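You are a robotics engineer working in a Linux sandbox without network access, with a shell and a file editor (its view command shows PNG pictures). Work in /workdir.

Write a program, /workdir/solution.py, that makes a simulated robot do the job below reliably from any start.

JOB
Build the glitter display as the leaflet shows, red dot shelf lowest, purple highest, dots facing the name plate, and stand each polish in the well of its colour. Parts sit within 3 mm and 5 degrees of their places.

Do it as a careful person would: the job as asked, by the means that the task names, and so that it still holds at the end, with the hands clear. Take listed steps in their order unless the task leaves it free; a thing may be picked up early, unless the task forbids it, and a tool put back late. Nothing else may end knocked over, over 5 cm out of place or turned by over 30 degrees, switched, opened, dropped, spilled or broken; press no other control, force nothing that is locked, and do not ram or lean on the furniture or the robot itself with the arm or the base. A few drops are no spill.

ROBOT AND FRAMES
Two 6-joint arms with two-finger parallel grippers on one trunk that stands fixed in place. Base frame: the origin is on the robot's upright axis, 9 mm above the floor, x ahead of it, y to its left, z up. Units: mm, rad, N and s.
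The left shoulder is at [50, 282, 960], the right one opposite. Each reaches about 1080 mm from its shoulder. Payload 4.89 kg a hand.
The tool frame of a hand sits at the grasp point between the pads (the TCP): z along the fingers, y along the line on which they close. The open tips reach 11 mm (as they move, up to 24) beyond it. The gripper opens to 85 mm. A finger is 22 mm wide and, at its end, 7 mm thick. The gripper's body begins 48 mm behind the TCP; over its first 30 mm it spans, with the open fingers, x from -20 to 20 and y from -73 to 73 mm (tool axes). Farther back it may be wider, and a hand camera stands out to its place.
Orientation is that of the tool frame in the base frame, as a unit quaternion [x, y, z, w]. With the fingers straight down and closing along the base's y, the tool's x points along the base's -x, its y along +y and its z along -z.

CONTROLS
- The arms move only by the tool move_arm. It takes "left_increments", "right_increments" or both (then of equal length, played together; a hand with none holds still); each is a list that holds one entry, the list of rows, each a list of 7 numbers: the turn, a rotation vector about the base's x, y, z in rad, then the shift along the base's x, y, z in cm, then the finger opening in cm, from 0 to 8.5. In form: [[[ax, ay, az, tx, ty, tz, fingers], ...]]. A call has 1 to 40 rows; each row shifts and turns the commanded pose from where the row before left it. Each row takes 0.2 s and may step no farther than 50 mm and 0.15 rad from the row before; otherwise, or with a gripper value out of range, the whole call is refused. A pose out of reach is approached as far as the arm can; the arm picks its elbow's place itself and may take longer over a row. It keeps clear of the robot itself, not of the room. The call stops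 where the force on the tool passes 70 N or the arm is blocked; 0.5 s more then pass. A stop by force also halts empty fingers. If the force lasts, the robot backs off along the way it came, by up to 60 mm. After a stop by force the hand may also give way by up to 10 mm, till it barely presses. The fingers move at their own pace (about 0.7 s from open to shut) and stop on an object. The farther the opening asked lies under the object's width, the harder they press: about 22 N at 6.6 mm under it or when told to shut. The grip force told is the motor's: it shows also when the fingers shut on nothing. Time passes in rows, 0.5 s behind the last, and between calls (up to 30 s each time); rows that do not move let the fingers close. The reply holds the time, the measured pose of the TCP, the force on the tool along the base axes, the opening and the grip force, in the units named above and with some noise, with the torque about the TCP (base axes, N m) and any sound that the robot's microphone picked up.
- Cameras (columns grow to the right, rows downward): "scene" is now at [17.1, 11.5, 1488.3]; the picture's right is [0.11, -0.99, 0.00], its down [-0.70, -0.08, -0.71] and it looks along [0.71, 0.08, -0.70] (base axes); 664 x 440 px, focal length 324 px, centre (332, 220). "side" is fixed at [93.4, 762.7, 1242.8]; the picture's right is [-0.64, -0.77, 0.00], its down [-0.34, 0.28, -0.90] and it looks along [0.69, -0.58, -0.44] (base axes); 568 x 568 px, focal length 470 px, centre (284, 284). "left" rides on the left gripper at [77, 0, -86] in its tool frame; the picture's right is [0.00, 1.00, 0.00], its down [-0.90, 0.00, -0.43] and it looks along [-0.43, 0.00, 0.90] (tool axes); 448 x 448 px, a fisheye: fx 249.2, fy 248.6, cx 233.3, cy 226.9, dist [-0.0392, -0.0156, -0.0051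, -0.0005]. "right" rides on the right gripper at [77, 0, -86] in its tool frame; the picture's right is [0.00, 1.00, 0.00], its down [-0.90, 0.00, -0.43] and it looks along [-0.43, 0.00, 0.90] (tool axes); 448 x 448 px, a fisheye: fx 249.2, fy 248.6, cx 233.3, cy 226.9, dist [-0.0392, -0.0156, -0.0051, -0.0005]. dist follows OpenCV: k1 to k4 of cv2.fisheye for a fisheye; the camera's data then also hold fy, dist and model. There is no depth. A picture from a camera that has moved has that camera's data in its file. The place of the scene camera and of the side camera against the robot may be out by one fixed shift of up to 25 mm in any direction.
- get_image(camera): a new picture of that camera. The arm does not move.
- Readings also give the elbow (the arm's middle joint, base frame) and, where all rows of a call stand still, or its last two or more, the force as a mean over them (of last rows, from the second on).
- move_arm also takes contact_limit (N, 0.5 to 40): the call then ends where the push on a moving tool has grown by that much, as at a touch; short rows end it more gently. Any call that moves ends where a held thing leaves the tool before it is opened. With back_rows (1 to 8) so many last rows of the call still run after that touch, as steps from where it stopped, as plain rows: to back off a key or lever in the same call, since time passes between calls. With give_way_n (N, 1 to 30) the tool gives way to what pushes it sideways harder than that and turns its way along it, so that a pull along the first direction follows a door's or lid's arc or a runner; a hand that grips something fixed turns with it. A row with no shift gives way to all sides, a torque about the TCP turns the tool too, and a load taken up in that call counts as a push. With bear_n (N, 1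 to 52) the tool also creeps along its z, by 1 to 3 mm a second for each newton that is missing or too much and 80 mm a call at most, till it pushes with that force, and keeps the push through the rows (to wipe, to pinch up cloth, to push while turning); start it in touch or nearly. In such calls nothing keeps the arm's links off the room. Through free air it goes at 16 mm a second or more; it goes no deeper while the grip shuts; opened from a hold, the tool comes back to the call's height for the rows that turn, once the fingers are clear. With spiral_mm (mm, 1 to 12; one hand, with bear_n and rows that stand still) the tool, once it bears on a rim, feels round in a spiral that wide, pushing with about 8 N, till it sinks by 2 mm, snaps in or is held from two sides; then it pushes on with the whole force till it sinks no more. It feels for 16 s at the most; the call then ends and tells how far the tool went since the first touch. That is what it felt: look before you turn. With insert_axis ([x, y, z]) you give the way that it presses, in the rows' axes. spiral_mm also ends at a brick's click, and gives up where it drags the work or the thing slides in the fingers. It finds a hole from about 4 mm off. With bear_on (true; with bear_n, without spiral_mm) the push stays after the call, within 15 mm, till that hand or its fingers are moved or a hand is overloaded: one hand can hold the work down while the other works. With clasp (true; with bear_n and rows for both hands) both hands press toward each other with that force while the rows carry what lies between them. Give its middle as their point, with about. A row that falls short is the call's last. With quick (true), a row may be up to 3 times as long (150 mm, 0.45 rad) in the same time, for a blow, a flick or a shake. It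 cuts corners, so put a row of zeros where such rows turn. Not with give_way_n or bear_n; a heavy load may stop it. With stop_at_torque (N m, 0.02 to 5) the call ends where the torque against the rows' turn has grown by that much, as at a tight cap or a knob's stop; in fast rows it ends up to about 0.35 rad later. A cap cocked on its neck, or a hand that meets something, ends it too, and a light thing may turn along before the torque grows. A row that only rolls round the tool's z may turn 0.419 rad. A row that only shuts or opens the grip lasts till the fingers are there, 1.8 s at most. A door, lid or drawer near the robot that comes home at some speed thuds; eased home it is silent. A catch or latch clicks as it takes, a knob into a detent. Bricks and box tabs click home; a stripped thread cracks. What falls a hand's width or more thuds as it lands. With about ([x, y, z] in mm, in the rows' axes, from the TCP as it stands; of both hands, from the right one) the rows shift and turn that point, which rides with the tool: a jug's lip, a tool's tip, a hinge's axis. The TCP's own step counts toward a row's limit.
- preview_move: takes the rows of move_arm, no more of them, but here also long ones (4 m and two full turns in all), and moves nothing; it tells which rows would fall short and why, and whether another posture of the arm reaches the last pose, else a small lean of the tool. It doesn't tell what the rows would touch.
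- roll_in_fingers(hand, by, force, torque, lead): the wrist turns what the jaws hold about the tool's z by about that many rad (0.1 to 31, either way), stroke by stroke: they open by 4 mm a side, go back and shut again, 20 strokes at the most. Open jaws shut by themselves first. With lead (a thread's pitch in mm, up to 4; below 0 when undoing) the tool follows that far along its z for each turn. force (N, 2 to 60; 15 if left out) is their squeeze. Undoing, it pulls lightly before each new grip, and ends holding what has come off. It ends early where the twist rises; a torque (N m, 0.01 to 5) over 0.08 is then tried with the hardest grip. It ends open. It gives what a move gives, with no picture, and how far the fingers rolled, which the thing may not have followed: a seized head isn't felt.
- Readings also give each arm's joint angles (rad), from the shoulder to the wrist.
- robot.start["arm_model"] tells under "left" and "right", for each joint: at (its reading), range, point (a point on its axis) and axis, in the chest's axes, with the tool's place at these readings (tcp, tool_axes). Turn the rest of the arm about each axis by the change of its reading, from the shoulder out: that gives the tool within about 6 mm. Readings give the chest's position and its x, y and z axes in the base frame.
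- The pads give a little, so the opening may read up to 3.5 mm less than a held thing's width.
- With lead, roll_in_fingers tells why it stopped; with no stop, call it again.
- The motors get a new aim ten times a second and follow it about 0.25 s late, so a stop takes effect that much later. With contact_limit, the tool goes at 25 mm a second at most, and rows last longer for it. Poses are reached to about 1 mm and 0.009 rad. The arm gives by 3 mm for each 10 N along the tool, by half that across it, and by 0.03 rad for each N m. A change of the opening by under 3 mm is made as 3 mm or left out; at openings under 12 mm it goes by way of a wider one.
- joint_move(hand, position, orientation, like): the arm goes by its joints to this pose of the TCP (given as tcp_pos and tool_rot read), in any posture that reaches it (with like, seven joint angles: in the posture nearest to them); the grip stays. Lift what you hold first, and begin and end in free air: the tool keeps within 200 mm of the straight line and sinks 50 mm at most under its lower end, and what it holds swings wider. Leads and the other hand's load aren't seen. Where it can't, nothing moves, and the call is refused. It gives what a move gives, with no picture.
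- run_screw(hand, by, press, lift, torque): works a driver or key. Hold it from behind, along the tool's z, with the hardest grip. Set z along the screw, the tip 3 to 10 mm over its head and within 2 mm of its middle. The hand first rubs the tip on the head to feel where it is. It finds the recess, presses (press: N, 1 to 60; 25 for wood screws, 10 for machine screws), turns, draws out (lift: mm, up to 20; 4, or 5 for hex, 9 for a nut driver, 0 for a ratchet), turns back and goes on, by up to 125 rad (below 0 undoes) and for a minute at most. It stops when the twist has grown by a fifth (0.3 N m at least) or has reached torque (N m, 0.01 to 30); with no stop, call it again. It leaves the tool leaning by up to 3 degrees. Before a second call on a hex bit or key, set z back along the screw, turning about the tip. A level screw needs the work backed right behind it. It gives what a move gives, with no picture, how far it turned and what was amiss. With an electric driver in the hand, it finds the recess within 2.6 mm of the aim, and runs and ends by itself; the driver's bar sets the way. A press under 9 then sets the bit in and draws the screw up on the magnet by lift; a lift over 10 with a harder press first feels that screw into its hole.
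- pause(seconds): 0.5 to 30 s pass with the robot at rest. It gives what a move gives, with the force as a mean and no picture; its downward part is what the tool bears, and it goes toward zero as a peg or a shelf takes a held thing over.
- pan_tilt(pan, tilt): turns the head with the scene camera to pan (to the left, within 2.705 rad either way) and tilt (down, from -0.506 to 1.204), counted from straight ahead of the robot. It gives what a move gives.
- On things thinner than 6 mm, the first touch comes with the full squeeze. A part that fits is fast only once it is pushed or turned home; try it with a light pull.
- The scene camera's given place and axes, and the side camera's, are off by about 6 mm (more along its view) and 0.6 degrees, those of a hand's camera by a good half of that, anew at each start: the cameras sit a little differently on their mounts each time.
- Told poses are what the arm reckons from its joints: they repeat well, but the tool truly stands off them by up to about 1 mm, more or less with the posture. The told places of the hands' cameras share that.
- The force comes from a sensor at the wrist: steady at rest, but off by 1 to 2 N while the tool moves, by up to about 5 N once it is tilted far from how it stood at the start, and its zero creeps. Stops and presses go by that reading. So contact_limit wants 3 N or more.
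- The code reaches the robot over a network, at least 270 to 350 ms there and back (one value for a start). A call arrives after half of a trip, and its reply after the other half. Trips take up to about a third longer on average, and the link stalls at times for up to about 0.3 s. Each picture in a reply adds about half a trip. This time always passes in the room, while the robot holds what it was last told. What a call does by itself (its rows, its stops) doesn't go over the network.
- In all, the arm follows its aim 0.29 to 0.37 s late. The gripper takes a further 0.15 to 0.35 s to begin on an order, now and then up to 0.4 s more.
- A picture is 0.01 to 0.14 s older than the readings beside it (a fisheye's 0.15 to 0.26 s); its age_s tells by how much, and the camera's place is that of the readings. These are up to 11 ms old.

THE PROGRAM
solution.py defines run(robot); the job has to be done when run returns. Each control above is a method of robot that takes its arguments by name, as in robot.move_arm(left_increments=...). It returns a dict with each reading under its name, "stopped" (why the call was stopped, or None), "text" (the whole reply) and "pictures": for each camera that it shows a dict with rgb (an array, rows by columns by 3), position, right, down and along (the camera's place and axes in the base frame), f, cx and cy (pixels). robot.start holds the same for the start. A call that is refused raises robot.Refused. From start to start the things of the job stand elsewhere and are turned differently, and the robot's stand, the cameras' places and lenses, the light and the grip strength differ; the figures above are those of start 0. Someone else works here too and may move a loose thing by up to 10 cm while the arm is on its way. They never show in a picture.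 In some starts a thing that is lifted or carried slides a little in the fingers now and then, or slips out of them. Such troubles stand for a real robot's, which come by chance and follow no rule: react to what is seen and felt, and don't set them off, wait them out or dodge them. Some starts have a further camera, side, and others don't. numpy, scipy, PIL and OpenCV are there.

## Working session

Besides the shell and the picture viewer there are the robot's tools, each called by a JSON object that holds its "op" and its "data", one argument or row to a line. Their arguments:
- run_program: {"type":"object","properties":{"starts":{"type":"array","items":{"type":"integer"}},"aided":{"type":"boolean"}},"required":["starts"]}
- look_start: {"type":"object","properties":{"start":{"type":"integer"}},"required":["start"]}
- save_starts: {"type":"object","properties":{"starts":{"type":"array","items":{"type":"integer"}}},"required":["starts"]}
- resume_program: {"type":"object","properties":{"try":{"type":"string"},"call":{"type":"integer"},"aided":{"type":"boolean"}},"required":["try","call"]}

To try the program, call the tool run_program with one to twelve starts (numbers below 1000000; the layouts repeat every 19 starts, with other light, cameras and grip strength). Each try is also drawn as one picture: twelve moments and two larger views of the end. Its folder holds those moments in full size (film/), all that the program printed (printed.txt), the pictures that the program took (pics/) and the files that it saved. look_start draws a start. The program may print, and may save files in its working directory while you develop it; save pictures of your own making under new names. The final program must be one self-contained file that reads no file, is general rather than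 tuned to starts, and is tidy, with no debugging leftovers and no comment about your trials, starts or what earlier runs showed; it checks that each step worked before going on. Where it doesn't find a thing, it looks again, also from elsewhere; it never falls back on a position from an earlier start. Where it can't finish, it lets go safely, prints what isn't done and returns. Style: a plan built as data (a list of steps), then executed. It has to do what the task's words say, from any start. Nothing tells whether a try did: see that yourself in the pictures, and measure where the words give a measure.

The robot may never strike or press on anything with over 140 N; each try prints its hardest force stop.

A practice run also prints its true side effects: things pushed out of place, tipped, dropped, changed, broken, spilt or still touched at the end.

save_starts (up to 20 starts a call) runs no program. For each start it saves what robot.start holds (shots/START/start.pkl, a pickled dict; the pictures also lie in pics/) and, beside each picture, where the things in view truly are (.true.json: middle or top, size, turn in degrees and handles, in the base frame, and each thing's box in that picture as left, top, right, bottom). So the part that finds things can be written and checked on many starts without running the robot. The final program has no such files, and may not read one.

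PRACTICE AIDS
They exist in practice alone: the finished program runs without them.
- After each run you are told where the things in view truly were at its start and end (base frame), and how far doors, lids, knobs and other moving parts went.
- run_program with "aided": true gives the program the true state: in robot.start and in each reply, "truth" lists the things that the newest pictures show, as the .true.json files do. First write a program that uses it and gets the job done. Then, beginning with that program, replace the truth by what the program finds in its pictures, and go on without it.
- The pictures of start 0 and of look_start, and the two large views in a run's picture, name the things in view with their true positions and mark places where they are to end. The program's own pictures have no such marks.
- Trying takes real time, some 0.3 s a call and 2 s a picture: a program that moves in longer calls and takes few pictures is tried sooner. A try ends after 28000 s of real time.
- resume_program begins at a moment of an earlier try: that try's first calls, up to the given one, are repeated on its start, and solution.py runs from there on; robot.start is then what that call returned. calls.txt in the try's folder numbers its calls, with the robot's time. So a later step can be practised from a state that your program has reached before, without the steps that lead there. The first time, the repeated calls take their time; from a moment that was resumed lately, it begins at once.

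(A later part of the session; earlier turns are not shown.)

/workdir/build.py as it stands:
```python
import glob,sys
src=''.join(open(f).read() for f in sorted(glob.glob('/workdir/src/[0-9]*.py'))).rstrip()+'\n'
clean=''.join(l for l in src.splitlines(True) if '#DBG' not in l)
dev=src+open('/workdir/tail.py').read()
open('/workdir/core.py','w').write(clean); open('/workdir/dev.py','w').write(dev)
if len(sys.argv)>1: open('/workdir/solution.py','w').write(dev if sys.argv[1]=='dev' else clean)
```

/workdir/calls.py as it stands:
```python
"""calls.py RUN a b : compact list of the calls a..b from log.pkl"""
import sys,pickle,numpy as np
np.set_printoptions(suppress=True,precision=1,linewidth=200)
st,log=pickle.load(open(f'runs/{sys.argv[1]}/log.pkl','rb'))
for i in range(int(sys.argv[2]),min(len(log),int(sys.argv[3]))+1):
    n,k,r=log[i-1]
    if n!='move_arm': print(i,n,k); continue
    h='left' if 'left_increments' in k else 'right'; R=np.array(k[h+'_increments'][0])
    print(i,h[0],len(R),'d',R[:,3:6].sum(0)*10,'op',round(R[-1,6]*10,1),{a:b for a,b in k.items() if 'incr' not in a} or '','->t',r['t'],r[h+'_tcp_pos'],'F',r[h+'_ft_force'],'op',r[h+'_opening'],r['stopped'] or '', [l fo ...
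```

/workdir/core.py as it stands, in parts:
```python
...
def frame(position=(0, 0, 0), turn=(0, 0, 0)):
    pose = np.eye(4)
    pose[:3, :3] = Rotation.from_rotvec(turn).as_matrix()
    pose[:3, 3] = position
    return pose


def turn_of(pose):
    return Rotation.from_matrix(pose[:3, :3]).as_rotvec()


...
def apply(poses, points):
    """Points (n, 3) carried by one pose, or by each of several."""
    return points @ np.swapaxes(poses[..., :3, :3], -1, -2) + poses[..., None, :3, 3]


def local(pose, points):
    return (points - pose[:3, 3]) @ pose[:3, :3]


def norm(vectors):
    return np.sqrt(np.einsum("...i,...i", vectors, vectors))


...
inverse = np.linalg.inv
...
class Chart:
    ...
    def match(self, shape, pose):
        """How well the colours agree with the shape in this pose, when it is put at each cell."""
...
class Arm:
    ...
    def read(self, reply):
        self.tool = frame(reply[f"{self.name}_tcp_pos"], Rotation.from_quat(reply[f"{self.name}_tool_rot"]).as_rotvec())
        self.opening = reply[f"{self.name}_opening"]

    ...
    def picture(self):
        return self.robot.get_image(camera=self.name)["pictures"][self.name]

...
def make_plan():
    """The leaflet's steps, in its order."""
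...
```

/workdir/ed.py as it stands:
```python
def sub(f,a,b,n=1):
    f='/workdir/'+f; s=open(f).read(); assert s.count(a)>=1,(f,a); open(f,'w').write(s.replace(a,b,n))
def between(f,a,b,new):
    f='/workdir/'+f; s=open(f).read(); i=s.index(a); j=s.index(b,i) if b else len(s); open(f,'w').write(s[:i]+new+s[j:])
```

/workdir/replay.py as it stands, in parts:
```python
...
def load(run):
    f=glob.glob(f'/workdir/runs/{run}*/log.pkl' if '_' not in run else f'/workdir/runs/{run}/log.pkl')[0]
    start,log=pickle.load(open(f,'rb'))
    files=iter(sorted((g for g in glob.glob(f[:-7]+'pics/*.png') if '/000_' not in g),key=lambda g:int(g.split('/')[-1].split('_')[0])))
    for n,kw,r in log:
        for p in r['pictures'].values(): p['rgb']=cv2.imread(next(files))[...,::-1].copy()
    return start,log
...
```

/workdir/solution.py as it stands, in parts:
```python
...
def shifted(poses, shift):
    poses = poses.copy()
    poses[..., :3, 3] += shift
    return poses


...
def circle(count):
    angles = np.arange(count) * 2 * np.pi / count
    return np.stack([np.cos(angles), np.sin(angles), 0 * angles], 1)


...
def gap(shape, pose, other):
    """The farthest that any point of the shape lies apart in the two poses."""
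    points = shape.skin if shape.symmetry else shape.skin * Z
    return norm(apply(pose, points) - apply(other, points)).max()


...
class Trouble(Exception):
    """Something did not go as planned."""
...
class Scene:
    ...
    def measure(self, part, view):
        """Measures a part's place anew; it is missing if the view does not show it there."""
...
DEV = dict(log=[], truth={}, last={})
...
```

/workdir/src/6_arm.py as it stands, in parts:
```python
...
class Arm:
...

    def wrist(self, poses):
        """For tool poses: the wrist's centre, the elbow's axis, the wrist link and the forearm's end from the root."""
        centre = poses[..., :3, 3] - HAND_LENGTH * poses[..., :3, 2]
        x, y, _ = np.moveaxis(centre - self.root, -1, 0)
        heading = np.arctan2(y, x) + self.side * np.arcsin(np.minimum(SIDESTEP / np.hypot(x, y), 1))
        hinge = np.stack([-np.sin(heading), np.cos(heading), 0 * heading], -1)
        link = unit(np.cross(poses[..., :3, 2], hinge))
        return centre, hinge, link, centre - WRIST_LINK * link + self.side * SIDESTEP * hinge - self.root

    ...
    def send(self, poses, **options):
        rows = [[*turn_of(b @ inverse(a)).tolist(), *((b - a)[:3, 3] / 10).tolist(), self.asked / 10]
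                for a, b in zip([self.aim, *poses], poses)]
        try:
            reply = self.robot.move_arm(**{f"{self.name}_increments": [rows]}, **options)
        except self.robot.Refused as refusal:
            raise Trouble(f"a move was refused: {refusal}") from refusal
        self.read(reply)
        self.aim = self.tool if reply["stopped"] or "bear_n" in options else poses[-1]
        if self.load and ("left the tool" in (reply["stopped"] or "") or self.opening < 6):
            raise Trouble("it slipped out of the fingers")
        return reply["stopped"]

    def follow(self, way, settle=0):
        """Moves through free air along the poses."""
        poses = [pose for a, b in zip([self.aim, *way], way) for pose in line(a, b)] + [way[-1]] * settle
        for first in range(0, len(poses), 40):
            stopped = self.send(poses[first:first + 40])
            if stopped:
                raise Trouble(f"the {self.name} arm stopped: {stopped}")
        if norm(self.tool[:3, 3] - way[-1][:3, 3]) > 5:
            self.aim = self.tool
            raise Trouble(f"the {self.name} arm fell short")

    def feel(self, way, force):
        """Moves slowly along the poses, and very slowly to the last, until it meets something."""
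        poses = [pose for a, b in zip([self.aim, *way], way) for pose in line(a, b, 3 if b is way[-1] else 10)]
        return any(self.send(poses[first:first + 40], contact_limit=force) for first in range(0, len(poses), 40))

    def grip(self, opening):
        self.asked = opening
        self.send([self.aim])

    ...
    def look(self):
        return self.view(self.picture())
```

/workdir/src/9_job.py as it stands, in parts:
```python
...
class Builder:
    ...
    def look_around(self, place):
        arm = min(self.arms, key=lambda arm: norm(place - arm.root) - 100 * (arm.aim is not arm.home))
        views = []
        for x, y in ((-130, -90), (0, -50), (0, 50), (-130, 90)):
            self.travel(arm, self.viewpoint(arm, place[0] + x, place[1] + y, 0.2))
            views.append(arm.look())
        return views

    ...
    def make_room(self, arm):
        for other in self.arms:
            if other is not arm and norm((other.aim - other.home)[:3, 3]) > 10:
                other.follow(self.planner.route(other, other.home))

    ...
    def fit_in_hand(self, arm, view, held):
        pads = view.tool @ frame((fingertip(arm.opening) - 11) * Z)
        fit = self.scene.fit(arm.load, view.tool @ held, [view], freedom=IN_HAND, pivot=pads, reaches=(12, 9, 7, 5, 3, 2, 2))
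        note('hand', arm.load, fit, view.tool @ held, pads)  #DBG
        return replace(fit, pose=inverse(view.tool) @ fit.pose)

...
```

View /workdir/pics/a.png

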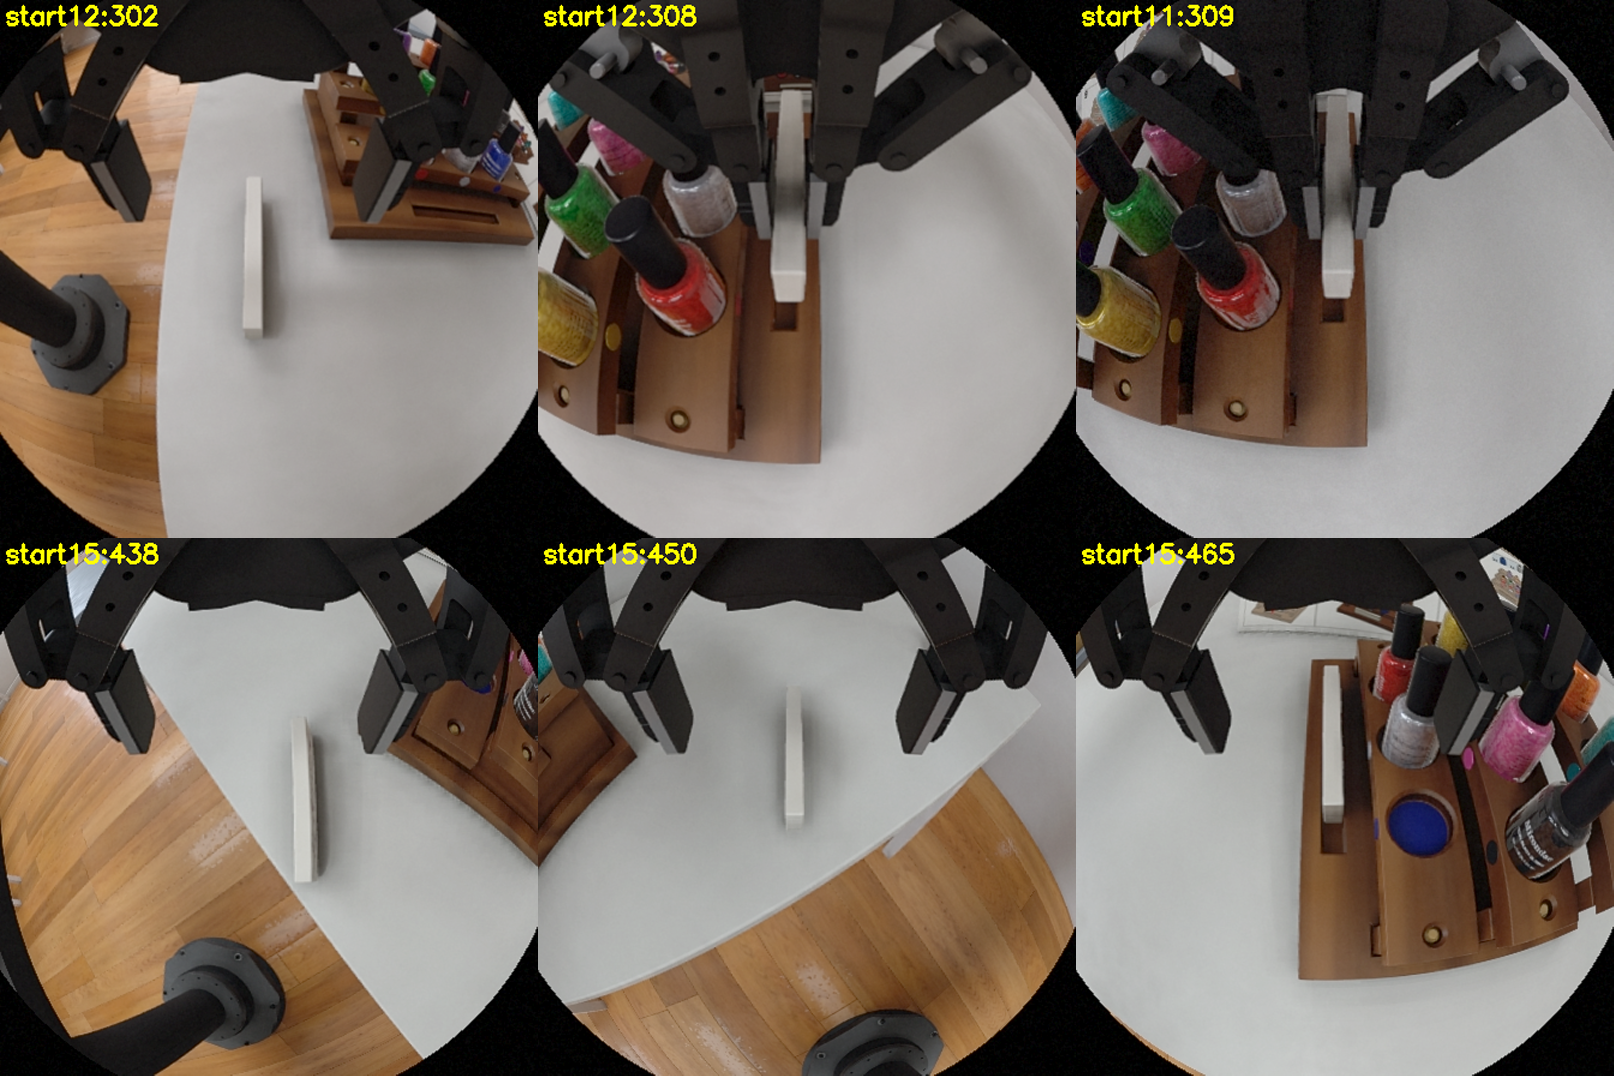

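```bash
cd /workdir && cat > instat.py <<'E'
"""instat.py RUNGLOB kind : true offset of the held part from its seat (plinth frame) at each insertion attempt"""
import sys,glob,pickle,re,numpy as np
from core import *
np.set_printoptions(suppress=True,precision=1,linewidth=200)
plan={s.part.name:s for s in make_plan()}
for d in sorted(glob.glob(f'runs/{sys.argv[1]}*')):
    st,log=pickle.load(open(d+'/log.pkl','rb')); out=[]
    for l in open(d+'/notes.txt'):
        m=re.match(r'(\d+) insert ([a-z ]+) (-?[\d.]+)',l)
        if not m or sys.argv[2] not in m[2]: continue
        i=int(m[1])-1; step=plan[m[2]]; j=max(j for j in range(i) if log[j][0]=='get_image'); T=log[j][2]['truth']
        h=log[j][1]['camera']; key={'polish':m[2].split()[0]+' glitter','cheek':'cheek'}.get(step.part.kind,m[2])
        tt=[t for t in T if key in t['name']]; pl=[t for t in T if 'plinth' in t['name']]
        if not tt or not pl: continue
        tool=lambda r: frame(r[h+'_tcp_pos'],Rotation.from_quat(r[h+'_tool_rot']).as_rotvec())
        a,b=tool(log[j-1][2]),tool(log[i][2]); t=min(tt,key=lambda t:norm(t['centre']-a[:3,3]))
        P=frame(np.subtract(pl[0]['centre'],(0,0,11)),np.radians(pl[0]['yaw'])*Z)
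        c=apply(b@inverse(a),np.array([t['centre']]))[0]
        e=local(P@step.seat,c)-(0,0,{'polish':27,'cheek':45.6,'shelf':8,'plate':15}[step.part.kind])
        yaw=(t['yaw']+np.degrees(turn_of(b@inverse(a))[2])-pl[0]['yaw']+90)%180-90
        out.append(f"{e}{'y%.1f'%yaw if step.part.shape.symmetry else ''} s{m[3]}")
    print(d[9:],' | '.join(out[:int(sys.argv[3]) if len(sys.argv)>3 else 7]))
E
python3 instat.py 008 plate; python3 instat.py 008 cheek 5; python3 - <<'E'
import pickle
st,log=pickle.load(open('/workdir/runs/008_start2/log.pkl','rb'))
print([t for t in log[281][2]['truth'] if 'plate' in t['name'] or 'plinth' in t['name']])
E
```

```text
start0 
start11 [ 2.9 -1.1 10.2]y0.1 s15.7 | [ 6.  -0.1  1.7]y-0.1 s7.0 | [4.4 0.8 1.2]y0.1 s6.9 | [0.5 0.9 0.9]y-0.1 s6.7 | [1.8 0.7 1.8]y-0.2 s7.1 | [ 3.2 -0.2  1.1]y0.1 s6.7 | [ 4.6 -0.2  1.6]y-0.0 s7.0
start12 [ 4.  -2.1  9.1]y1.0 s10.5 | [ 5.1 -0.   5.2]y0.4 s6.4 | [3.8 0.2 3.6]y0.7 s5.2 | [1.6 0.5 8.5]y0.8 s10.1 | [0.5 0.1 4.5]y0.7 s6.1 | [ 2.8 -0.3  2.8]y0.7 s4.1 | [ 4.2 -1.   2.8]y0.5 s4.1
start15 [-19.3   2.4  11.7]y1.0 s8.6 | [-21.9   1.8  10.1]y0.5 s8.2 | [-21.6  -0.1   3.5]y0.5 s0.5
start16 [-1.6 -0.1  5.7]y-0.5 s7.5 | [-3.6 -0.1  6.4]y-0.4 s8.4 | [-0.9 -2.4  9. ]y-0.5 s11.2 | [ 0.1 -0.5  2. ]y-0.2 s3.8 | [-0.2  0.2  1.1]y-0.2 s3.2 | [-0.7  0.6  1.6]y-0.2 s3.5 | [-4.2  0.7  6.3]y-0.2 s8.1
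start2 [-2.1 -0.4  7.9]y0.6 s7.3 | [0.1 1.2 0.5]y0.4 s-0.3
start3 [-0.7  1.8 -1.9]y-2.5 s0.8
start4 
start5 [ 3.8 -1.1  8.1]y0.0 s8.2 | [-0.4  0.7  0.4]y0.0 s0.2
start6 [-0.5  0.6  6.7]y0.5 s6.1 | [-1.7  3.   8.7]y0.5 s8.0 | [-3.   1.3  8.6]y0.5 s8.0 | [-3.1 -0.3  8.4]y1.0 s7.8 | [-0.6 -0.1  0.6]y0.5 s-0.1
start7 [0.5 0.2 7.6]y0.0 s6.4 | [0.2 2.5 9.6]y0.0 s8.5 | [-2.3  0.4  7.1]y0.1 s5.7 | [-2.   0.3  5.5]y0.1 s4.3 | [-0.6 -0.7  1.7]y0.2 s0.7
start9 [1.5 0.2 6.6]y-0.2 s6.9 | [0.2 2.6 7.4]y-0.2 s7.7 | [-1.6  2.3  7.5]y-0.2 s7.8 | [-0.9 -0.5  6.2]y-0.2 s6.4 | [-0.5 -0.8  3.8]y0.0 s4.1 | [ 1.7 -0.8  0.7]y-0.2 s1.1
start0 [-1.  -0.3  3.5]y-0.0 s1.8 | [-0.1  0.2  6.4]y-0.0 s5.6 | [-0.5  0.9  7.5]y0.2 s6.7 | [-3.   0.1  8.3]y-0.5 s7.5 | [-1.4 -1.5  8.2]y-0.0 s7.4
start11 [-2.8 -0.4  8.2]y1.0 s8.0 | [ 1.6 -1.2  8. ]y1.0 s7.8 | [-0.2  0.9  6.6]y1.1 s6.4 | [-0.9  0.4 -0.2]y0.6 s-0.3 | [-0.8  1.9  6.7]y0.8 s7.5
start12 [-0.  -1.   7.8]y0.0 s7.5 | [2.7 1.  8.1]y-0.0 s7.8 | [1.  2.7 8.1]y-0.6 s7.8 | [-0.6  2.2  6.4]y0.1 s6.1 | [-1.1  0.5  4.1]y0.1 s3.7
start15 [-1.8 -0.5  3.1]y0.0 s2.8 | [-1.9  1.3  3.3]y0.4 s3.0 | [-2.2 -0.8  3.1]y-0.0 s2.8 | [-1.  -1.7  3.1]y-0.0 s2.8 | [ 1.7 -0.8  7.5]y0.5 s7.2
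start16 [0.6 0.8 7.8]y-0.1 s7.9 | [-1.8  1.  -0.1]y-0.1 s-0.0 | [-0.1 -1.   6.2]y0.0 s6.5 | [-2.1 -1.3  8. ]y0.0 s8.3 | [ 0.1 -1.2  6.2]y0.0 s6.5
start2 [-0.8  1.1  4.7]y0.0 s5.0 | [-1.3  1.9  4. ]y-0.4 s4.2 | [-1.2  1.1  2. ]y-0.5 s2.3 | [-1.4  0.8  1.5]y-0.6 s1.9 | [0.7 0.3 0.1]y0.3 s-0.0
start3 [-1.1  1.  -0.2]y-1.0 s-0.2 | [ 0.3 -1.8  6.3]y-1.0 s6.6 | [0.5 0.1 2.5]y-0.5 s2.8 | [-2.9 -1.3  7.6]y-0.5 s7.7 | [-2.  -2.1  7.3]y-0.7 s7.7
start4 [1.2 0.4 8.8]y0.0 s8.0 | [-1.2 -0.2  0.7]y0.3 s-0.0 | [-0.6 -0.5  8.2]y-0.2 s7.6 | [-1.8  1.5  8.6]y0.5 s8.0 | [0.4 0.5 7.6]y-0.2 s7.0
start5 [-1.1  0.5  6.5]y0.3 s6.8 | [-1.4  1.2  5.7]y0.5 s6.2 | [-0.8 -1.3  6. ]y0.4 s6.1 | [ 1.6 -1.   7. ]y0.4 s7.7 | [2.  1.2 7.1]y0.4 s7.9
start6 [ 1.6 -0.1  7.4]y-0.1 s7.7 | [-1.   3.6  6.7]y-0.1 s7.1 | [-1.7  1.2  4.5]y-0.1 s4.8 | [-1.7 -0.2  3.2]y-0.5 s3.7 | [-0.8  0.1  0.4]y-0.2 s0.9
start7 [-1.7  0.6  4.7]y0.0 s5.7 | [-0.9  3.   3.8]y-0.3 s4.9 | [-1.5  0.5  4.2]y-0.4 s5.2 | [-1.6  0.5  3.6]y0.2 s4.6 | [-1.  -0.6  0.5]y-0.3 s1.5
start9 [-1.7 -2.4  2.9]y0.1 s3.2 | [-0.9  0.7  2.4]y-0.0 s2.7 | [-0.9 -0.5  2.5]y-0.0 s2.8 | [-1.5 -1.6  2.8]y-0.0 s3.1 | [-0.8 -3.1  2.7]y-0.0 s3.0
[{'name': 'display plinth', 'centre': [833.0, 8.0, 755.0], 'size': [274.0, 204.0, 22.0], 'yaw': -95.0, 'tilt': 0, 'foot_top_z': [744.0, 766.0]}, {'name': 'name plate', 'centre': [752.0, 15.0, 773.0], 'size': [120.0, 12.0, 30.0], 'yaw': 85.0, 'tilt': 0, 'foot_top_z': [758.0, 788.0]}]
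```

```bash
cd /workdir && cat exp_head.py; python3 calls.py 008_start2 273 281 | cut -c1-150; python3 calls.py 008_start4 26 36 | cut -c1-150; grep -m3 "MOVE" runs/008_start4/notes.txt;  python3 instat.py 008 shelf 5; cat runs/008*/notes.txt | grep "insert.*polish" | awk '{printf "%s%s ", $5, ($6=="[0.0"?"":"*")}'
```

```text
import numpy as np, pickle, time
from scipy.spatial.transform import Rotation as Rot
np.set_printoptions(suppress=True,linewidth=200)
DOWN=Rot.from_quat([0,1,0,0])
def ori(yaw,pitch=0,roll=0): return Rot.from_euler('z',yaw,degrees=True)*Rot.from_euler('y',-pitch,degrees=True)*Rot.from_euler('x',roll,degrees=True)*DOWN
class X:
    def __init__(s,robot): s.robot=robot; s.r=dict(robot.start); s.log=[]; s.g={'left':8.5,'right':8.5}; s.truth=robot.start.get('truth')
    def pose(s,h): return np.array(s.r[h+'_tcp_pos']),Rot.from_quat(s.r[h+'_tool_rot'])
    def rows(s,h,rows,tag='',**kw):
        r=s.robot.move_arm(**{h+'_increments':[rows]},**kw); s.r.update(r)
        ex={k:v for k,v in r.items() if k not in s.robot.start and 'joints allow' not in k}
        print(tag,h,r[h+'_tcp_pos'],r[h+'_tool_rot'],'F',r[h+'_ft_force'],'open',r[h+'_opening'],r[h+'_grip_force'],r['stopped'],r['t'],ex)
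        return r
    def goto(s,h,p,R=None,g=None,step=40,**kw):
        if g is not None: s.g[h]=g
        p0,R0=s.pose(h); dp=np.array(p)-p0; dr=(R*R0.inv()).as_rotvec() if R is not None else np.zeros(3)
        n=int(max(np.ceil(np.linalg.norm(dp)/step),np.ceil(np.linalg.norm(dr)/0.14),1))
        return s.rows(h,[[*map(float,dr/n),*map(float,dp/n/10),s.g[h]]]*n,tag=str(np.round(p,1)),**kw)
    def by(s,h,d,**kw): return s.goto(h,s.pose(h)[0]+d,**kw)
    def grip(s,h,g): s.g[h]=g; return s.rows(h,[[0,0,0,0,0,0,g]],tag='grip')
    def snap(s,h,tag='',pause=True,show=None):
        if pause: s.r.update(s.robot.pause(seconds=0.5))
        r=s.robot.get_image(camera=h); s.log.append(dict(tag=tag,hand=h,pic=r['pictures'][h],truth=r.get('truth'),read={k:v for k,v in s.r.items() if k not in('pictures','truth','text')}))
        if show: print('   TRUTH',[(t['name'],t['centre'],t['yaw'],t['tilt'],t['foot_top_z']) for t in r['truth'] if any(w in t['name'] for w in show)], s.r.get(h+'_tcp_pos'),s.r.get(h+'_ft_force'))
        return r
    def camat(s,h,c,R,tag='cal'):
        s.goto(h,np.array(c)-R.apply([77,0,-86]),R); s.snap(h,tag)
273 get_image {'camera': 'right'}
274 r 12 d [77.5 18.2 61.2] op 0.0  ->t 692.2 [751.9, 44.7, 846.5] F [0.0, 0.1, 0.7] op 12.0  
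275 get_image {'camera': 'right'}
276 r 11 d [  0.2   0.4 -49. ] op 0.0 {'contact_limit': 7} ->t 696.4 [752.6, 45.0, 807.4] F [0.9, 0.3, 1.2] op 12.0 stopped in row 11 (right hand): th
277 r 1 d [0.  0.  5.7] op 0.0  ->t 697.6 [752.4, 45.1, 813.5] F [-0.1, 0.0, -0.6] op 12.0  
278 r 7 d [  2.6  -2.2 -17. ] op 0.0 {'contact_limit': 7} ->t 700.2 [754.3, 42.8, 799.8] F [-0.6, 0.0, 0.8] op 12.0 stopped in row 7 (right hand): the
279 r 1 d [0. 0. 0.] op 16.0  ->t 702.2 [754.7, 42.7, 799.9] F [0.1, 0.1, 0.6] op 16.0  
280 r 4 d [ 0.  0. 90.] op 16.0  ->t 704.0 [754.7, 42.5, 890.4] F [-0.3, 0.2, 0.3] op 16.0  
281 r 1 d [0. 0. 0.] op 85.0  ->t 706.2 [754.8, 42.5, 890.2] F [-0.2, 0.0, 0.5] op 85.3  
26 r 7 d [  0.8  -0.2 -45. ] op 62.0 {'contact_limit': 6} ->t 86.5 [960.3, -210.9, 811.2] F [-1.1, 1.3, 1.9] op 61.9  
27 r 1 d [0. 0. 0.] op 0.0  ->t 88.9 [960.3, -211.0, 811.2] F [-1.9, 1.4, 2.1] op 50.1  
28 get_image {'camera': 'right'}
29 r 40 d [ 12.7 166.2  50. ] op 0.0  ->t 98.8 [971.2, -43.7, 861.3] F [1.3, -0.1, 0.8] op 50.1  
30 r 7 d [ 1.  13.1  9.6] op 0.0  ->t 101.2 [972.8, -31.0, 870.8] F [1.0, 0.0, 0.4] op 50.1  
31 get_image {'camera': 'right'}
32 r 11 d [  0.2   0.3 -49. ] op 0.0 {'contact_limit': 7} ->t 105.4 [972.9, -30.0, 833.2] F [1.5, 0.2, 2.1] op 50.1 stopped in row 10 (right hand): th
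33 r 1 d [0. 0. 5.] op 0.0  ->t 106.6 [972.8, -30.2, 837.6] F [0.5, 0.4, 0.1] op 50.1  
34 r 7 d [  3.2   0.7 -17. ] op 0.0 {'contact_limit': 7} ->t 109.3 [975.7, -29.8, 825.2] F [1.1, 0.0, 2.6] op 50.1 stopped in row 7 (right hand): the 
35 r 1 d [0. 0. 0.] op 59.1  ->t 110.9 [975.7, -29.8, 825.2] F [1.1, 0.3, 2.2] op 59.1  
36 r 4 d [ 0.  0. 45.] op 59.1  ->t 112.8 [976.2, -29.9, 869.9] F [0.9, 0.2, 0.9] op 59.1  
22 MOVE left cheek right lean 36 roll 1.7>-2.7 at [0.0 50.0 68.0] cost 3.9 final True goal [989.4 18.6 748.3]
38 MOVE right cheek right lean 6 roll 0.7>2.2 at [0.0 10.0 36.0] cost 0.5 final True goal [767.7 52.0 748.3]
61 MOVE red dot shelf left lean 30 roll 0.2>0.0 at [-0.0 0.0 17.5] cost 17.1 final False goal [880.0 -200.0 734.3]
start0 [-0.2 -0.4  0.6]y0.1 s0.2 | [-0.5  0.3  0.2]y-0.1 s-0.1
start11 [0.3 0.8 0. ]y0.5 s-0.2 | [ 1.   0.6 -0. ]y0.7 s-0.0
start12 [ 1.3  0.3 11.4]y0.5 s13.8 | [1.1 0.6 5.6]y0.2 s8.0 | [ 0.5  2.8 -0. ]y0.2 s2.4 | [-0.2  2.2 -0.3]y0.2 s2.1 | [-1.2  1.1  0.4]y0.2 s2.8
start15 [-0.7  3.1 11.4]y-0.1 s11.5 | [-3.2  3.  13. ]y0.0 s13.1 | [-1.8  0.3 12.9]y-0.1 s13.0 | [-0.7  0.7 10.9]y0.0 s11.0 | [ 0.9  0.8 -0.3]y-0.1 s-0.2
start16 [ 0.8 -1.5 12.6]y-0.1 s12.9 | [-1.1  0.1 -0.6]y-0.1 s-0.3 | [0.6 0.4 0.1]y-0.1 s-0.0
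start2 [-1.2 -0.1 -0.5]y-0.0 s-0.5 | [0.8 0.6 0.5]y0.2 s0.0
start3 [-1.2  1.5 -0.4]y-1.0 s-0.3 | [-0.1  2.7  5.5]y-0.9 s5.5 | [-0.7  2.8  6.4]y-1.0 s6.4 | [-2.2  3.1  7.1]y-1.0 s7.1 | [-2.5  1.3  7. ]y-0.9 s7.0
start4 [-1.5 -0.5 13.3]y-0.1 s13.2 | [-3.5 -1.3 14.2]y0.2 s14.1 | [-1.5 -1.2 13.3]y0.1 s13.2 | [-0.2 -1.   1.1]y0.2 s1.0 | [-0.4  0.7  0.8]y1.0 s0.3
start5 [ 0.5 -0.3 -0.2]y0.1 s-0.2 | [-0.6 -2.  12. ]y0.3 s12.0 | [-1.  -1.  -0.1]y-0.2 s0.1
start6 [ 0.2  1.4 -0.3]y0.0 s-0.0 | [-0.5  1.6 11.2]y0.6 s11.9 | [-1.2  1.9 11.2]y0.5 s11.9 | [-1.6  1.7 11.5]y0.5 s12.2 | [-3.2  0.6 12.3]y0.5 s13.0
start7 [-0.4 -0.6 -0.2]y0.0 s-0.0 | [-0.2 -0.1  0.1]y-0.0 s0.1
start9 [-0.4  0.2 -0.3]y-0.2 s-0.0 | [-0.6  0.1 -0.1]y-0.1 s0.3
-0.8 -0.6 -0.6 -0.4 -0.5 -0.7 -0.4 -0.6 -0.9 6.6 -0.5* -0.5 -0.7 -0.8 -0.6 -0.7 -0.7 -0.7 -0.8 -0.4 -0.8 -0.5 -0.4 -0.5 -0.5 -0.6 -0.5 -0.7 -0.4 -0.5 -0.4 -0.6 -0.7 -0.6 -0.6 -0.7 -0.9 -0.3 -0.7 -0.5 -0.8 -0.6 -0.8 -0.7 -0.7 -0.6 -0.5 -0.1 -0.1 -0.4 -0.5 -0.6 -0.5 -0.7 -0.5 -0.9 7.4 -0.2* -0.1 -0.8 -0.5 -0.5 -0.3 -0.1 -0.6 -0.6 -0.6 -0.2 -0.8 -0.7 -0.6 -0.6 -0.6 -0.8 -0.5 -0.4 9.1 -0.5* -0.5 -0.8 -0.6 -0.4 -0.7 -0.5 -0.4 -0.6 -0.6 -0.3 -0.4 -0.5 -0.6 -0.6 -0.3 -0.7 -0.6 -0.7 -0.6 -0.5 -0.6 -0.6 -0.3 -0.6 -0.3 -0.5 -0.5 -0.4 -0.5 -0.6 -0.4 -0.2 -0.8 -0.7 -0.5 -0.7 
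```

```bash
cd /workdir && cat > slidestat.py <<'E'
"""true in-hand motion between the two in-hand pictures"""
import sys,glob,pickle,re,numpy as np
from core import *
np.set_printoptions(suppress=True,precision=1,linewidth=200)
for d in sorted(glob.glob(f'runs/{sys.argv[1]}*')):
    st,log=pickle.load(open(d+'/log.pkl','rb')); first=None
    for l in open(d+'/notes.txt'):
        if ' grip ' in l: first=0
        m=re.match(r'(\d+) hand ([a-z ]+) seen',l)
        if not m or first is None: continue
        j=int(m[1])-1; h=log[j][1]['camera']; kind=m[2].split()[-1]; key={'polish':m[2].split()[0]+' glitter','cheek':'cheek'}.get(kind,m[2])
        tt=[t for t in log[j][2]['truth'] if key in t['name']]
        if not tt: continue
        r=log[j-1][2]; a=frame(r[h+'_tcp_pos'],Rotation.from_quat(r[h+'_tool_rot']).as_rotvec()); t=min(tt,key=lambda t:norm(t['centre']-a[:3,3])); c=local(a,np.array(t['centre']))
        if first==0: first=(c,t['tilt'],l)
        else:
            if norm(c-first[0])>1.9 or abs(t['tilt']-first[1])>1.5: print(d[9:],m[1],m[2],c-first[0],first[1],t['tilt'],'|',l[l.index(' e '):l.index(' T')])
            first=None
E
python3 slidestat.py 008; cat > movestat.py <<'E'
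"""things that moved while no hand was near"""
import sys,glob,pickle,numpy as np
for d in sorted(glob.glob(f'runs/{sys.argv[1]}*')):
    st,log=pickle.load(open(d+'/log.pkl','rb')); start=[t for t in st['truth']]; told=set()
    for i,(n,k,r) in enumerate(log):
        for t in r['truth'] if n=='get_image' else []:
            s=min((s for s in start if s['name']==t['name']),key=lambda s:np.linalg.norm(np.subtract(s['centre'],t['centre'])),default=None)
            if s and abs(t['centre'][2]-s['centre'][2])<1.5 and 2.5<np.linalg.norm(np.subtract(s['centre'],t['centre']))<125 and t['name'] not in told: told.add(t['name']); print(d[9:],i+1,t['name'],s['centre'],s['yaw'],t['centre'],t['yaw'])
E
python3 movestat.py 008
```

```text
start11 63 right cheek [2.9 0.2 3.1] 0 0 |  e 0.84 p 0.92 d[2.6 -0.0 3.0][-0.0 -1.2 0.0]
start12 119 red dot shelf [-0.1  0.4  2.5] 0 0 |  e 0.71 p 0.68 d[0.7 0.0 1.9][0.0 -0.2 0.0]
start16 341 name plate [-0.2  0.   0.1] 4 1 |  e 0.85 p 0.84 d[-4.5 0.0 6.0][-0.0 2.5 0.0]
start3 269 name plate [-0.6 -0.2  0.3] 17 3 |  e 0.58 p 0.76 d[0.2 0.0 -0.2][-0.0 -0.0 0.0]
start4 227 green polish [-0.1 -0.7  0.2] 93 3 |  e 0.67 p 0.61 d[13.6 0.0 -23.2][-0.0 13.6 0.0]
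start5 282 gold polish [ 0.2  0.2 -0.3] 0 2 |  e 0.70 p 1.00 d[0.0 -0.0 -0.8][0.0 -1.1 -0.0]
start6 284 name plate [ 0.7 -0.1  1. ] 9 1 |  e 0.32 p 0.53 d[-2.6 0.0 -1.3][0.0 1.3 0.0]
start12 54 stepped cheek [849.0, -296.0, 790.0] -114.0 [848.0, -299.0, 790.0] -114.0
start15 442 name plate [642.0, 200.0, 750.0] 56.0 [638.0, 202.0, 751.0] 56.0
start16 83 red dot shelf [822.0, 272.0, 750.0] -6.0 [881.0, 360.0, 750.0] 30.0
start16 110 gold dot shelf [793.0, 202.0, 750.0] -4.0 [880.0, 200.0, 750.0] 150.0
start3 33 display plinth [900.0, 114.0, 754.0] -95.0 [859.0, 114.0, 754.0] -95.0
start4 109 gold dot shelf [941.0, 221.0, 741.0] 4.0 [878.0, 281.0, 741.0] 150.0
start5 63 stepped cheek [837.0, -48.0, 787.0] -94.0 [760.0, -41.0, 787.0] -180.0
start6 290 name plate [625.0, 89.0, 749.0] -119.0 [636.0, 115.0, 749.0] -120.0
start7 55 stepped cheek [850.0, -82.0, 776.0] -75.0 [849.0, -79.0, 776.0] -75.0
```

```bash
cd /workdir && python3 - <<'E'
from ed import *
between('src/6_arm.py',"        if norm(self.tool[:3, 3] - way[-1][:3, 3]) > 5:","    def feel",'''        self.aim = self.tool
        if norm(self.tool[:3, 3] - way[-1][:3, 3]) > 8:
            raise Trouble(f"the {self.name} arm fell short")

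''')
sub('src/9_job.py',"100 * (arm.aim is not arm.home))","100 * arm.is_out())")
sub('src/9_job.py',"and norm((other.aim - other.home)[:3, 3]) > 10:","and other.is_out():")
sub('src/6_arm.py',"    def wrist(self",'''    def is_out(self):
        return norm((self.aim - self.home)[:3, 3]) > 10

    def wrist(self''')
E
cat > exp_ins.py <<'E'

_insert = Builder.insert
RNG = np.random.default_rng(0)
def exp_insert(self, arm, way):
    part, plinth = arm.load, self.scene.plinth
    if part.name in ('gold dot shelf', 'purple dot shelf') or part.kind == 'polish' and part.name != 'teal polish': return _insert(self, arm, way)
    rel = [inverse(plinth.pose) @ w for w in way]
    for size, strat in product((1.3, 2.6) if part.kind != 'polish' else (4,), 'ABCD'):
        way = [plinth.pose @ r for r in rel]; home = way[-1]
        a = RNG.uniform(0, 6.28); off = size * np.array([np.cos(a), np.sin(a), 0])
        arm.feel([*way[:-2], shifted(way[-2], off), shifted(home, off - 4 * Z)], 15 if strat == 'C' else 4)
        s0, t0 = arm.tool[2, 3] - home[2, 3], DEV['last']['t']; before = arm.tool
        try:
            if s0 > 1.5:
                if strat == 'A': arm.send([arm.aim] * 15, bear_n=9, give_way_n=1.5, insert_axis=[0, 0, -1])
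                if strat == 'B': arm.send([arm.aim] * 2, bear_n=9, spiral_mm=4, insert_axis=[0, 0, -1])
                if strat == 'D': arm.send([shifted(arm.aim, r * c) for r, c in zip(np.r_[np.linspace(0.8, 3, 29), 0], np.tile(circle(10), (3, 1)))], bear_n=5, insert_axis=[0, 0, -1])
        except Trouble as e: print('EXP', strat, str(e)[:200])
        s1 = arm.tool[2, 3] - home[2, 3]; t1 = DEV['last']['t']; after = arm.tool
        txt = [l for l in DEV['last']['text'].split('\n') if not l.startswith(('left_', 'right_', 'chest', 'head', 't:', 'stopped in')) and 'allow a turn' not in l]
        if s1 > 2:
            arm.follow([shifted(arm.aim, max(14 - s1, 3) * Z)])
            if not _insert(self, arm, way[-2:]): print('EXP could not seat'); return False
        arm.grip(arm.opening + part.shape.play); arm.follow([shifted(arm.aim, 1 * Z)]); arm.follow([home], 1); arm.grip(0)
        arm.follow([shifted(arm.aim, 10 * Z), *way[-2::-1]], settle=2)
        view = arm.look(); f = self.fit_in_hand(arm, view, arm.held); part.pose = view.tool @ arm.held
        old = plinth.pose; self.scene.measure(plinth, view)
        print('EXP', part.kind, strat, size, f'{s0:.1f} {s1:.1f} t {t1 - t0:.1f} plinth {gap(plinth.shape, old, plinth.pose):.1f} turn {np.degrees(norm(turn_of(after @ inverse(before)))):.1f}', txt)
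    return _insert(self, arm, [plinth.pose @ r for r in rel])
Builder.insert = exp_insert
E
python3 build.py dev; cat exp_ins.py >> solution.py
```

```text
(no output)
```

{"op": "run_program", "data": {
  "starts": [1,8,10,13,17],
  "aided": true
}}

```text
start 1: the program ran to its end; ended at 230 s after 99 calls; force stops 0; side effects: gr cheek0 is still touched; picture: runs/009_start1/film.png
truly, at the start (base frame, mm): display plinth middle [889.0, 143.0, 761.0], turned 91.0 degrees; stepped cheek middle [865.0, -30.0, 795.0], turned -86.0 degrees; stepped cheek middle [872.0, -81.0, 795.0], turned -93.0 degrees; name plate middle [658.0, 221.0, 765.0], turned -106.0 degrees; ruby red glitter nail polish middle [731.0, 34.0, 776.0], turned 32.0 degrees; frost silver glitter nail polish middle [1002.0, -132.0, 776.0], turned 27.0 degrees; deep navy glitter nail polish middle [708.0, 114.0, 776.0], turned -140.0 degrees; red dot shelf middle [733.0, 440.0, 758.0], turned 3.0 degrees; old gold glitter nail polish middle [1014.0, -213.0, 776.0], turned -88.0 degrees; fern green glitter nail polish middle [661.0, -44.0, 776.0], turned 130.0 degrees; rose pink glitter nail polish middle [746.0, -139.0, 776.0], turned -164.0 degrees; coal black glitter nail polish middle [1004.0, -286.0, 776.0], turned 133.0 degrees; gold dot shelf middle [767.0, 332.0, 758.0], turned -4.0 degrees; grape purple glitter nail polish middle [665.0, -195.0, 776.0], turned 44.0 degrees; blaze orange glitter nail polish middle [801.0, -303.0, 776.0], turned 132.0 degrees; lagoon teal glitter nail polish middle [830.0, -182.0, 776.0], turned -19.0 degrees
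truly, at the end (base frame, mm): display plinth middle [888.0, 145.0, 761.0], turned 91.0 degrees; stepped cheek middle [875.0, 31.0, 852.0], turned 91.0 degrees; stepped cheek middle [872.0, -81.0, 795.0], turned -93.0 degrees; name plate middle [658.0, 221.0, 765.0], turned -106.0 degrees; ruby red glitter nail polish middle [731.0, 34.0, 776.0], turned 32.0 degrees; frost silver glitter nail polish middle [1002.0, -132.0, 776.0], turned 27.0 degrees; deep navy glitter nail polish middle [708.0, 114.0, 776.0], turned -140.0 degrees; red dot shelf middle [733.0, 440.0, 758.0], turned 3.0 degrees; old gold glitter nail polish middle [1014.0, -213.0, 776.0], turned -88.0 degrees; fern green glitter nail polish middle [661.0, -44.0, 776.0], turned 130.0 degrees; rose pink glitter nail polish middle [746.0, -139.0, 776.0], turned -164.0 degrees; coal black glitter nail polish middle [1004.0, -286.0, 776.0], turned 133.0 degrees; gold dot shelf middle [767.0, 332.0, 758.0], turned -4.0 degrees; grape purple glitter nail polish middle [665.0, -195.0, 776.0], turned 44.0 degrees; blaze orange glitter nail polish middle [801.0, -303.0, 776.0], turned 132.0 degrees; lagoon teal glitter nail polish middle [830.0, -182.0, 776.0], turned -19.0 degrees

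start 8: the program ran to its end; ended at 1634 s after 703 calls; force stops 0; side effects: none; picture: runs/009_start8/film.png
truly, at the start (base frame, mm): display plinth middle [903.0, 158.0, 760.0], turned -84.0 degrees; stepped cheek middle [900.0, -26.0, 794.0], turned -88.0 degrees; stepped cheek middle [879.0, -73.0, 794.0], turned -84.0 degrees; name plate middle [721.0, 258.0, 764.0], turned 71.0 degrees; ruby red glitter nail polish middle [687.0, -237.0, 775.0], turned 147.0 degrees; frost silver glitter nail polish middle [719.0, -173.0, 775.0], turned -49.0 degrees; deep navy glitter nail polish middle [1045.0, -297.0, 775.0], turned -108.0 degrees; red dot shelf middle [876.0, 440.0, 757.0], turned -1.0 degrees; old gold glitter nail polish middle [1067.0, -83.0, 775.0], turned -11.0 degrees; fern green glitter nail polish middle [717.0, 107.0, 775.0], turned -159.0 degrees; rose pink glitter nail polish middle [784.0, -172.0, 775.0], turned 6.0 degrees; coal black glitter nail polish middle [801.0, -241.0, 775.0], turned -143.0 degrees; gold dot shelf middle [888.0, 368.0, 757.0], turned -2.0 degrees; grape purple glitter nail polish middle [867.0, -201.0, 775.0], turned -11.0 degrees; blaze orange glitter nail polish middle [710.0, -23.0, 775.0], turned -18.0 degrees; lagoon teal glitter nail polish middle [931.0, -237.0, 775.0], turned -165.0 degrees
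truly, at the end (base frame, mm): display plinth middle [900.0, 151.0, 760.0], turned -86.0 degrees; stepped cheek middle [907.0, 265.0, 808.0], turned -86.0 degrees; stepped cheek middle [924.0, 38.0, 808.0], turned -86.0 degrees; name plate middle [819.0, 145.0, 778.0], turned -86.0 degrees; ruby red glitter nail polish middle [862.0, 200.0, 817.0], turned -177.0 degrees; frost silver glitter nail polish middle [868.0, 148.0, 817.0], turned -27.0 degrees; deep navy glitter nail polish middle [870.0, 93.0, 817.0], turned -89.0 degrees; red dot shelf middle [866.0, 148.0, 793.0], turned -86.0 degrees; old gold glitter nail polish middle [910.0, 231.0, 845.0], turned 6.0 degrees; fern green glitter nail polish middle [913.0, 178.0, 845.0], turned -154.0 degrees; rose pink glitter nail polish middle [917.0, 124.0, 845.0], turned 26.0 degrees; coal black glitter nail polish middle [921.0, 70.0, 845.0], turned -124.0 degrees; gold dot shelf middle [916.0, 151.0, 821.0], turned -85.0 degrees; grape purple glitter nail polish middle [961.0, 208.0, 873.0], turned 9.0 degrees; blaze orange glitter nail polish middle [965.0, 154.0, 873.0], turned 1.0 degrees; lagoon teal glitter nail polish middle [970.0, 101.0, 873.0], turned -160.0 degrees

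start 10: the program ran to its end; ended at 1588 s after 721 calls; force stops 0; side effects: none; picture: runs/009_start10/film.png
truly, at the start (base frame, mm): display plinth middle [888.0, 4.0, 748.0], turned 178.0 degrees; stepped cheek middle [895.0, -133.0, 783.0], turned -91.0 degrees; stepped cheek middle [887.0, -174.0, 783.0], turned -92.0 degrees; name plate middle [693.0, 239.0, 752.0], turned -59.0 degrees; ruby red glitter nail polish middle [1070.0, -249.0, 764.0], turned 38.0 degrees; frost silver glitter nail polish middle [860.0, -242.0, 764.0], turned -110.0 degrees; deep navy glitter nail polish middle [757.0, -150.0, 764.0], turned 123.0 degrees; red dot shelf middle [885.0, 319.0, 745.0], turned 2.0 degrees; old gold glitter nail polish middle [945.0, -250.0, 764.0], turned -29.0 degrees; fern green glitter nail polish middle [838.0, -313.0, 764.0], turned 159.0 degrees; rose pink glitter nail polish middle [656.0, -57.0, 764.0], turned 85.0 degrees; coal black glitter nail polish middle [1026.0, -146.0, 764.0], turned 179.0 degrees; gold dot shelf middle [881.0, 231.0, 745.0], turned -7.0 degrees; grape purple glitter nail polish middle [668.0, -121.0, 764.0], turned -106.0 degrees; blaze orange glitter nail polish middle [692.0, -311.0, 764.0], turned 49.0 degrees; lagoon teal glitter nail polish middle [674.0, -217.0, 764.0], turned 146.0 degrees
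truly, at the end (base frame, mm): display plinth middle [889.0, 4.0, 748.0], turned 178.0 degrees; stepped cheek middle [774.0, -7.0, 797.0], turned 178.0 degrees; stepped cheek middle [1002.0, -15.0, 797.0], turned 178.0 degrees; name plate middle [892.0, 86.0, 766.0], turned -2.0 degrees; ruby red glitter nail polish middle [942.0, 36.0, 806.0], turned -10.0 degrees; frost silver glitter nail polish middle [891.0, 37.0, 806.0], turned -95.0 degrees; deep navy glitter nail polish middle [836.0, 40.0, 806.0], turned 91.0 degrees; red dot shelf middle [890.0, 38.0, 781.0], turned 178.0 degrees; old gold glitter nail polish middle [968.0, -13.0, 834.0], turned 29.0 degrees; fern green glitter nail polish middle [914.0, -12.0, 834.0], turned 172.0 degrees; rose pink glitter nail polish middle [860.0, -10.0, 834.0], turned 68.0 degrees; coal black glitter nail polish middle [808.0, -8.0, 834.0], turned 161.0 degrees; gold dot shelf middle [888.0, -11.0, 809.0], turned 178.0 degrees; grape purple glitter nail polish middle [940.0, -65.0, 862.0], turned -108.0 degrees; blaze orange glitter nail polish middle [887.0, -62.0, 862.0], turned 62.0 degrees; lagoon teal glitter nail polish middle [831.0, -61.0, 862.0], turned 159.0 degrees

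start 13: the program ran to its end; ended at 1705 s after 768 calls; force stops 0; side effects: none; picture: runs/009_start13/film.png
truly, at the start (base frame, mm): display plinth middle [868.0, -105.0, 744.0], turned -87.0 degrees; stepped cheek middle [923.0, -293.0, 779.0], turned -93.0 degrees; stepped cheek middle [886.0, -330.0, 779.0], turned -89.0 degrees; name plate middle [692.0, -444.0, 748.0], turned -91.0 degrees; ruby red glitter nail polish middle [706.0, -160.0, 760.0], turned 16.0 degrees; frost silver glitter nail polish middle [728.0, -296.0, 760.0], turned -85.0 degrees; deep navy glitter nail polish middle [849.0, -423.0, 760.0], turned -14.0 degrees; red dot shelf middle [836.0, 188.0, 741.0], turned 1.0 degrees; old gold glitter nail polish middle [737.0, -564.0, 760.0], turned 130.0 degrees; fern green glitter nail polish middle [685.0, -237.0, 760.0], turned 64.0 degrees; rose pink glitter nail polish middle [948.0, -534.0, 760.0], turned -108.0 degrees; coal black glitter nail polish middle [1030.0, -541.0, 760.0], turned 152.0 degrees; gold dot shelf middle [796.0, 113.0, 741.0], turned 175.0 degrees; grape purple glitter nail polish middle [839.0, -574.0, 760.0], turned 29.0 degrees; blaze orange glitter nail polish middle [1048.0, -351.0, 760.0], turned 73.0 degrees; lagoon teal glitter nail polish middle [1116.0, -381.0, 760.0], turned 13.0 degrees
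truly, at the end (base frame, mm): display plinth middle [863.0, -106.0, 744.0], turned -88.0 degrees; stepped cheek middle [883.0, -219.0, 793.0], turned -88.0 degrees; stepped cheek middle [874.0, 9.0, 793.0], turned -88.0 degrees; name plate middle [782.0, -109.0, 762.0], turned 92.0 degrees; ruby red glitter nail polish middle [829.0, -53.0, 802.0], turned 19.0 degrees; frost silver glitter nail polish middle [830.0, -108.0, 802.0], turned -67.0 degrees; deep navy glitter nail polish middle [830.0, -160.0, 802.0], turned 2.0 degrees; red dot shelf middle [829.0, -107.0, 777.0], turned -88.0 degrees; old gold glitter nail polish middle [876.0, -26.0, 830.0], turned 178.0 degrees; fern green glitter nail polish middle [878.0, -77.0, 830.0], turned 80.0 degrees; rose pink glitter nail polish middle [880.0, -133.0, 830.0], turned -76.0 degrees; coal black glitter nail polish middle [882.0, -186.0, 830.0], turned 169.0 degrees; gold dot shelf middle [878.0, -105.0, 805.0], turned -88.0 degrees; grape purple glitter nail polish middle [926.0, -51.0, 858.0], turned 61.0 degrees; blaze orange glitter nail polish middle [928.0, -104.0, 858.0], turned 94.0 degrees; lagoon teal glitter nail polish middle [930.0, -157.0, 858.0], turned 14.0 degrees

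start 17: the program ran to its end; ended at 295 s after 112 calls; force stops 0; side effects: gr cheek1 is still touched; picture: runs/009_start17/film.png
truly, at the start (base frame, mm): display plinth middle [855.0, 73.0, 758.0], turned -173.0 degrees; stepped cheek middle [825.0, -115.0, 793.0], turned -71.0 degrees; stepped cheek middle [914.0, -188.0, 793.0], turned -93.0 degrees; name plate middle [669.0, -17.0, 762.0], turned -91.0 degrees; ruby red glitter nail polish middle [1092.0, -288.0, 774.0], turned -156.0 degrees; frost silver glitter nail polish middle [661.0, -167.0, 774.0], turned -143.0 degrees; deep navy glitter nail polish middle [1051.0, -212.0, 774.0], turned -99.0 degrees; red dot shelf middle [803.0, 355.0, 755.0], turned -10.0 degrees; old gold glitter nail polish middle [725.0, -281.0, 774.0], turned 36.0 degrees; fern green glitter nail polish middle [762.0, -204.0, 774.0], turned 142.0 degrees; rose pink glitter nail polish middle [755.0, -366.0, 774.0], turned -73.0 degrees; coal black glitter nail polish middle [953.0, -347.0, 774.0], turned -102.0 degrees; gold dot shelf middle [881.0, 262.0, 755.0], turned 1.0 degrees; grape purple glitter nail polish middle [642.0, -290.0, 774.0], turned 129.0 degrees; blaze orange glitter nail polish middle [993.0, -109.0, 774.0], turned 69.0 degrees; lagoon teal glitter nail polish middle [857.0, -316.0, 774.0], turned -134.0 degrees
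truly, at the end (base frame, mm): display plinth middle [855.0, 73.0, 758.0], turned -173.0 degrees; stepped cheek middle [825.0, -115.0, 793.0], turned -71.0 degrees; stepped cheek middle [969.0, 72.0, 851.0], turned -173.0 degrees; name plate middle [669.0, -17.0, 762.0], turned -91.0 degrees; ruby red glitter nail polish middle [1092.0, -288.0, 774.0], turned -156.0 degrees; frost silver glitter nail polish middle [661.0, -167.0, 774.0], turned -143.0 degrees; deep navy glitter nail polish middle [1051.0, -212.0, 774.0], turned -99.0 degrees; red dot shelf middle [803.0, 355.0, 755.0], turned -10.0 degrees; old gold glitter nail polish middle [725.0, -281.0, 774.0], turned 36.0 degrees; fern green glitter nail polish middle [762.0, -204.0, 774.0], turned 142.0 degrees; rose pink glitter nail polish middle [755.0, -366.0, 774.0], turned -73.0 degrees; coal black glitter nail polish middle [953.0, -347.0, 774.0], turned -102.0 degrees; gold dot shelf middle [881.0, 262.0, 755.0], turned 1.0 degrees; grape purple glitter nail polish middle [642.0, -290.0, 774.0], turned 129.0 degrees; blaze orange glitter nail polish middle [993.0, -109.0, 774.0], turned 69.0 degrees; lagoon teal glitter nail polish middle [857.0, -316.0, 774.0], turned -134.0 degrees
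```

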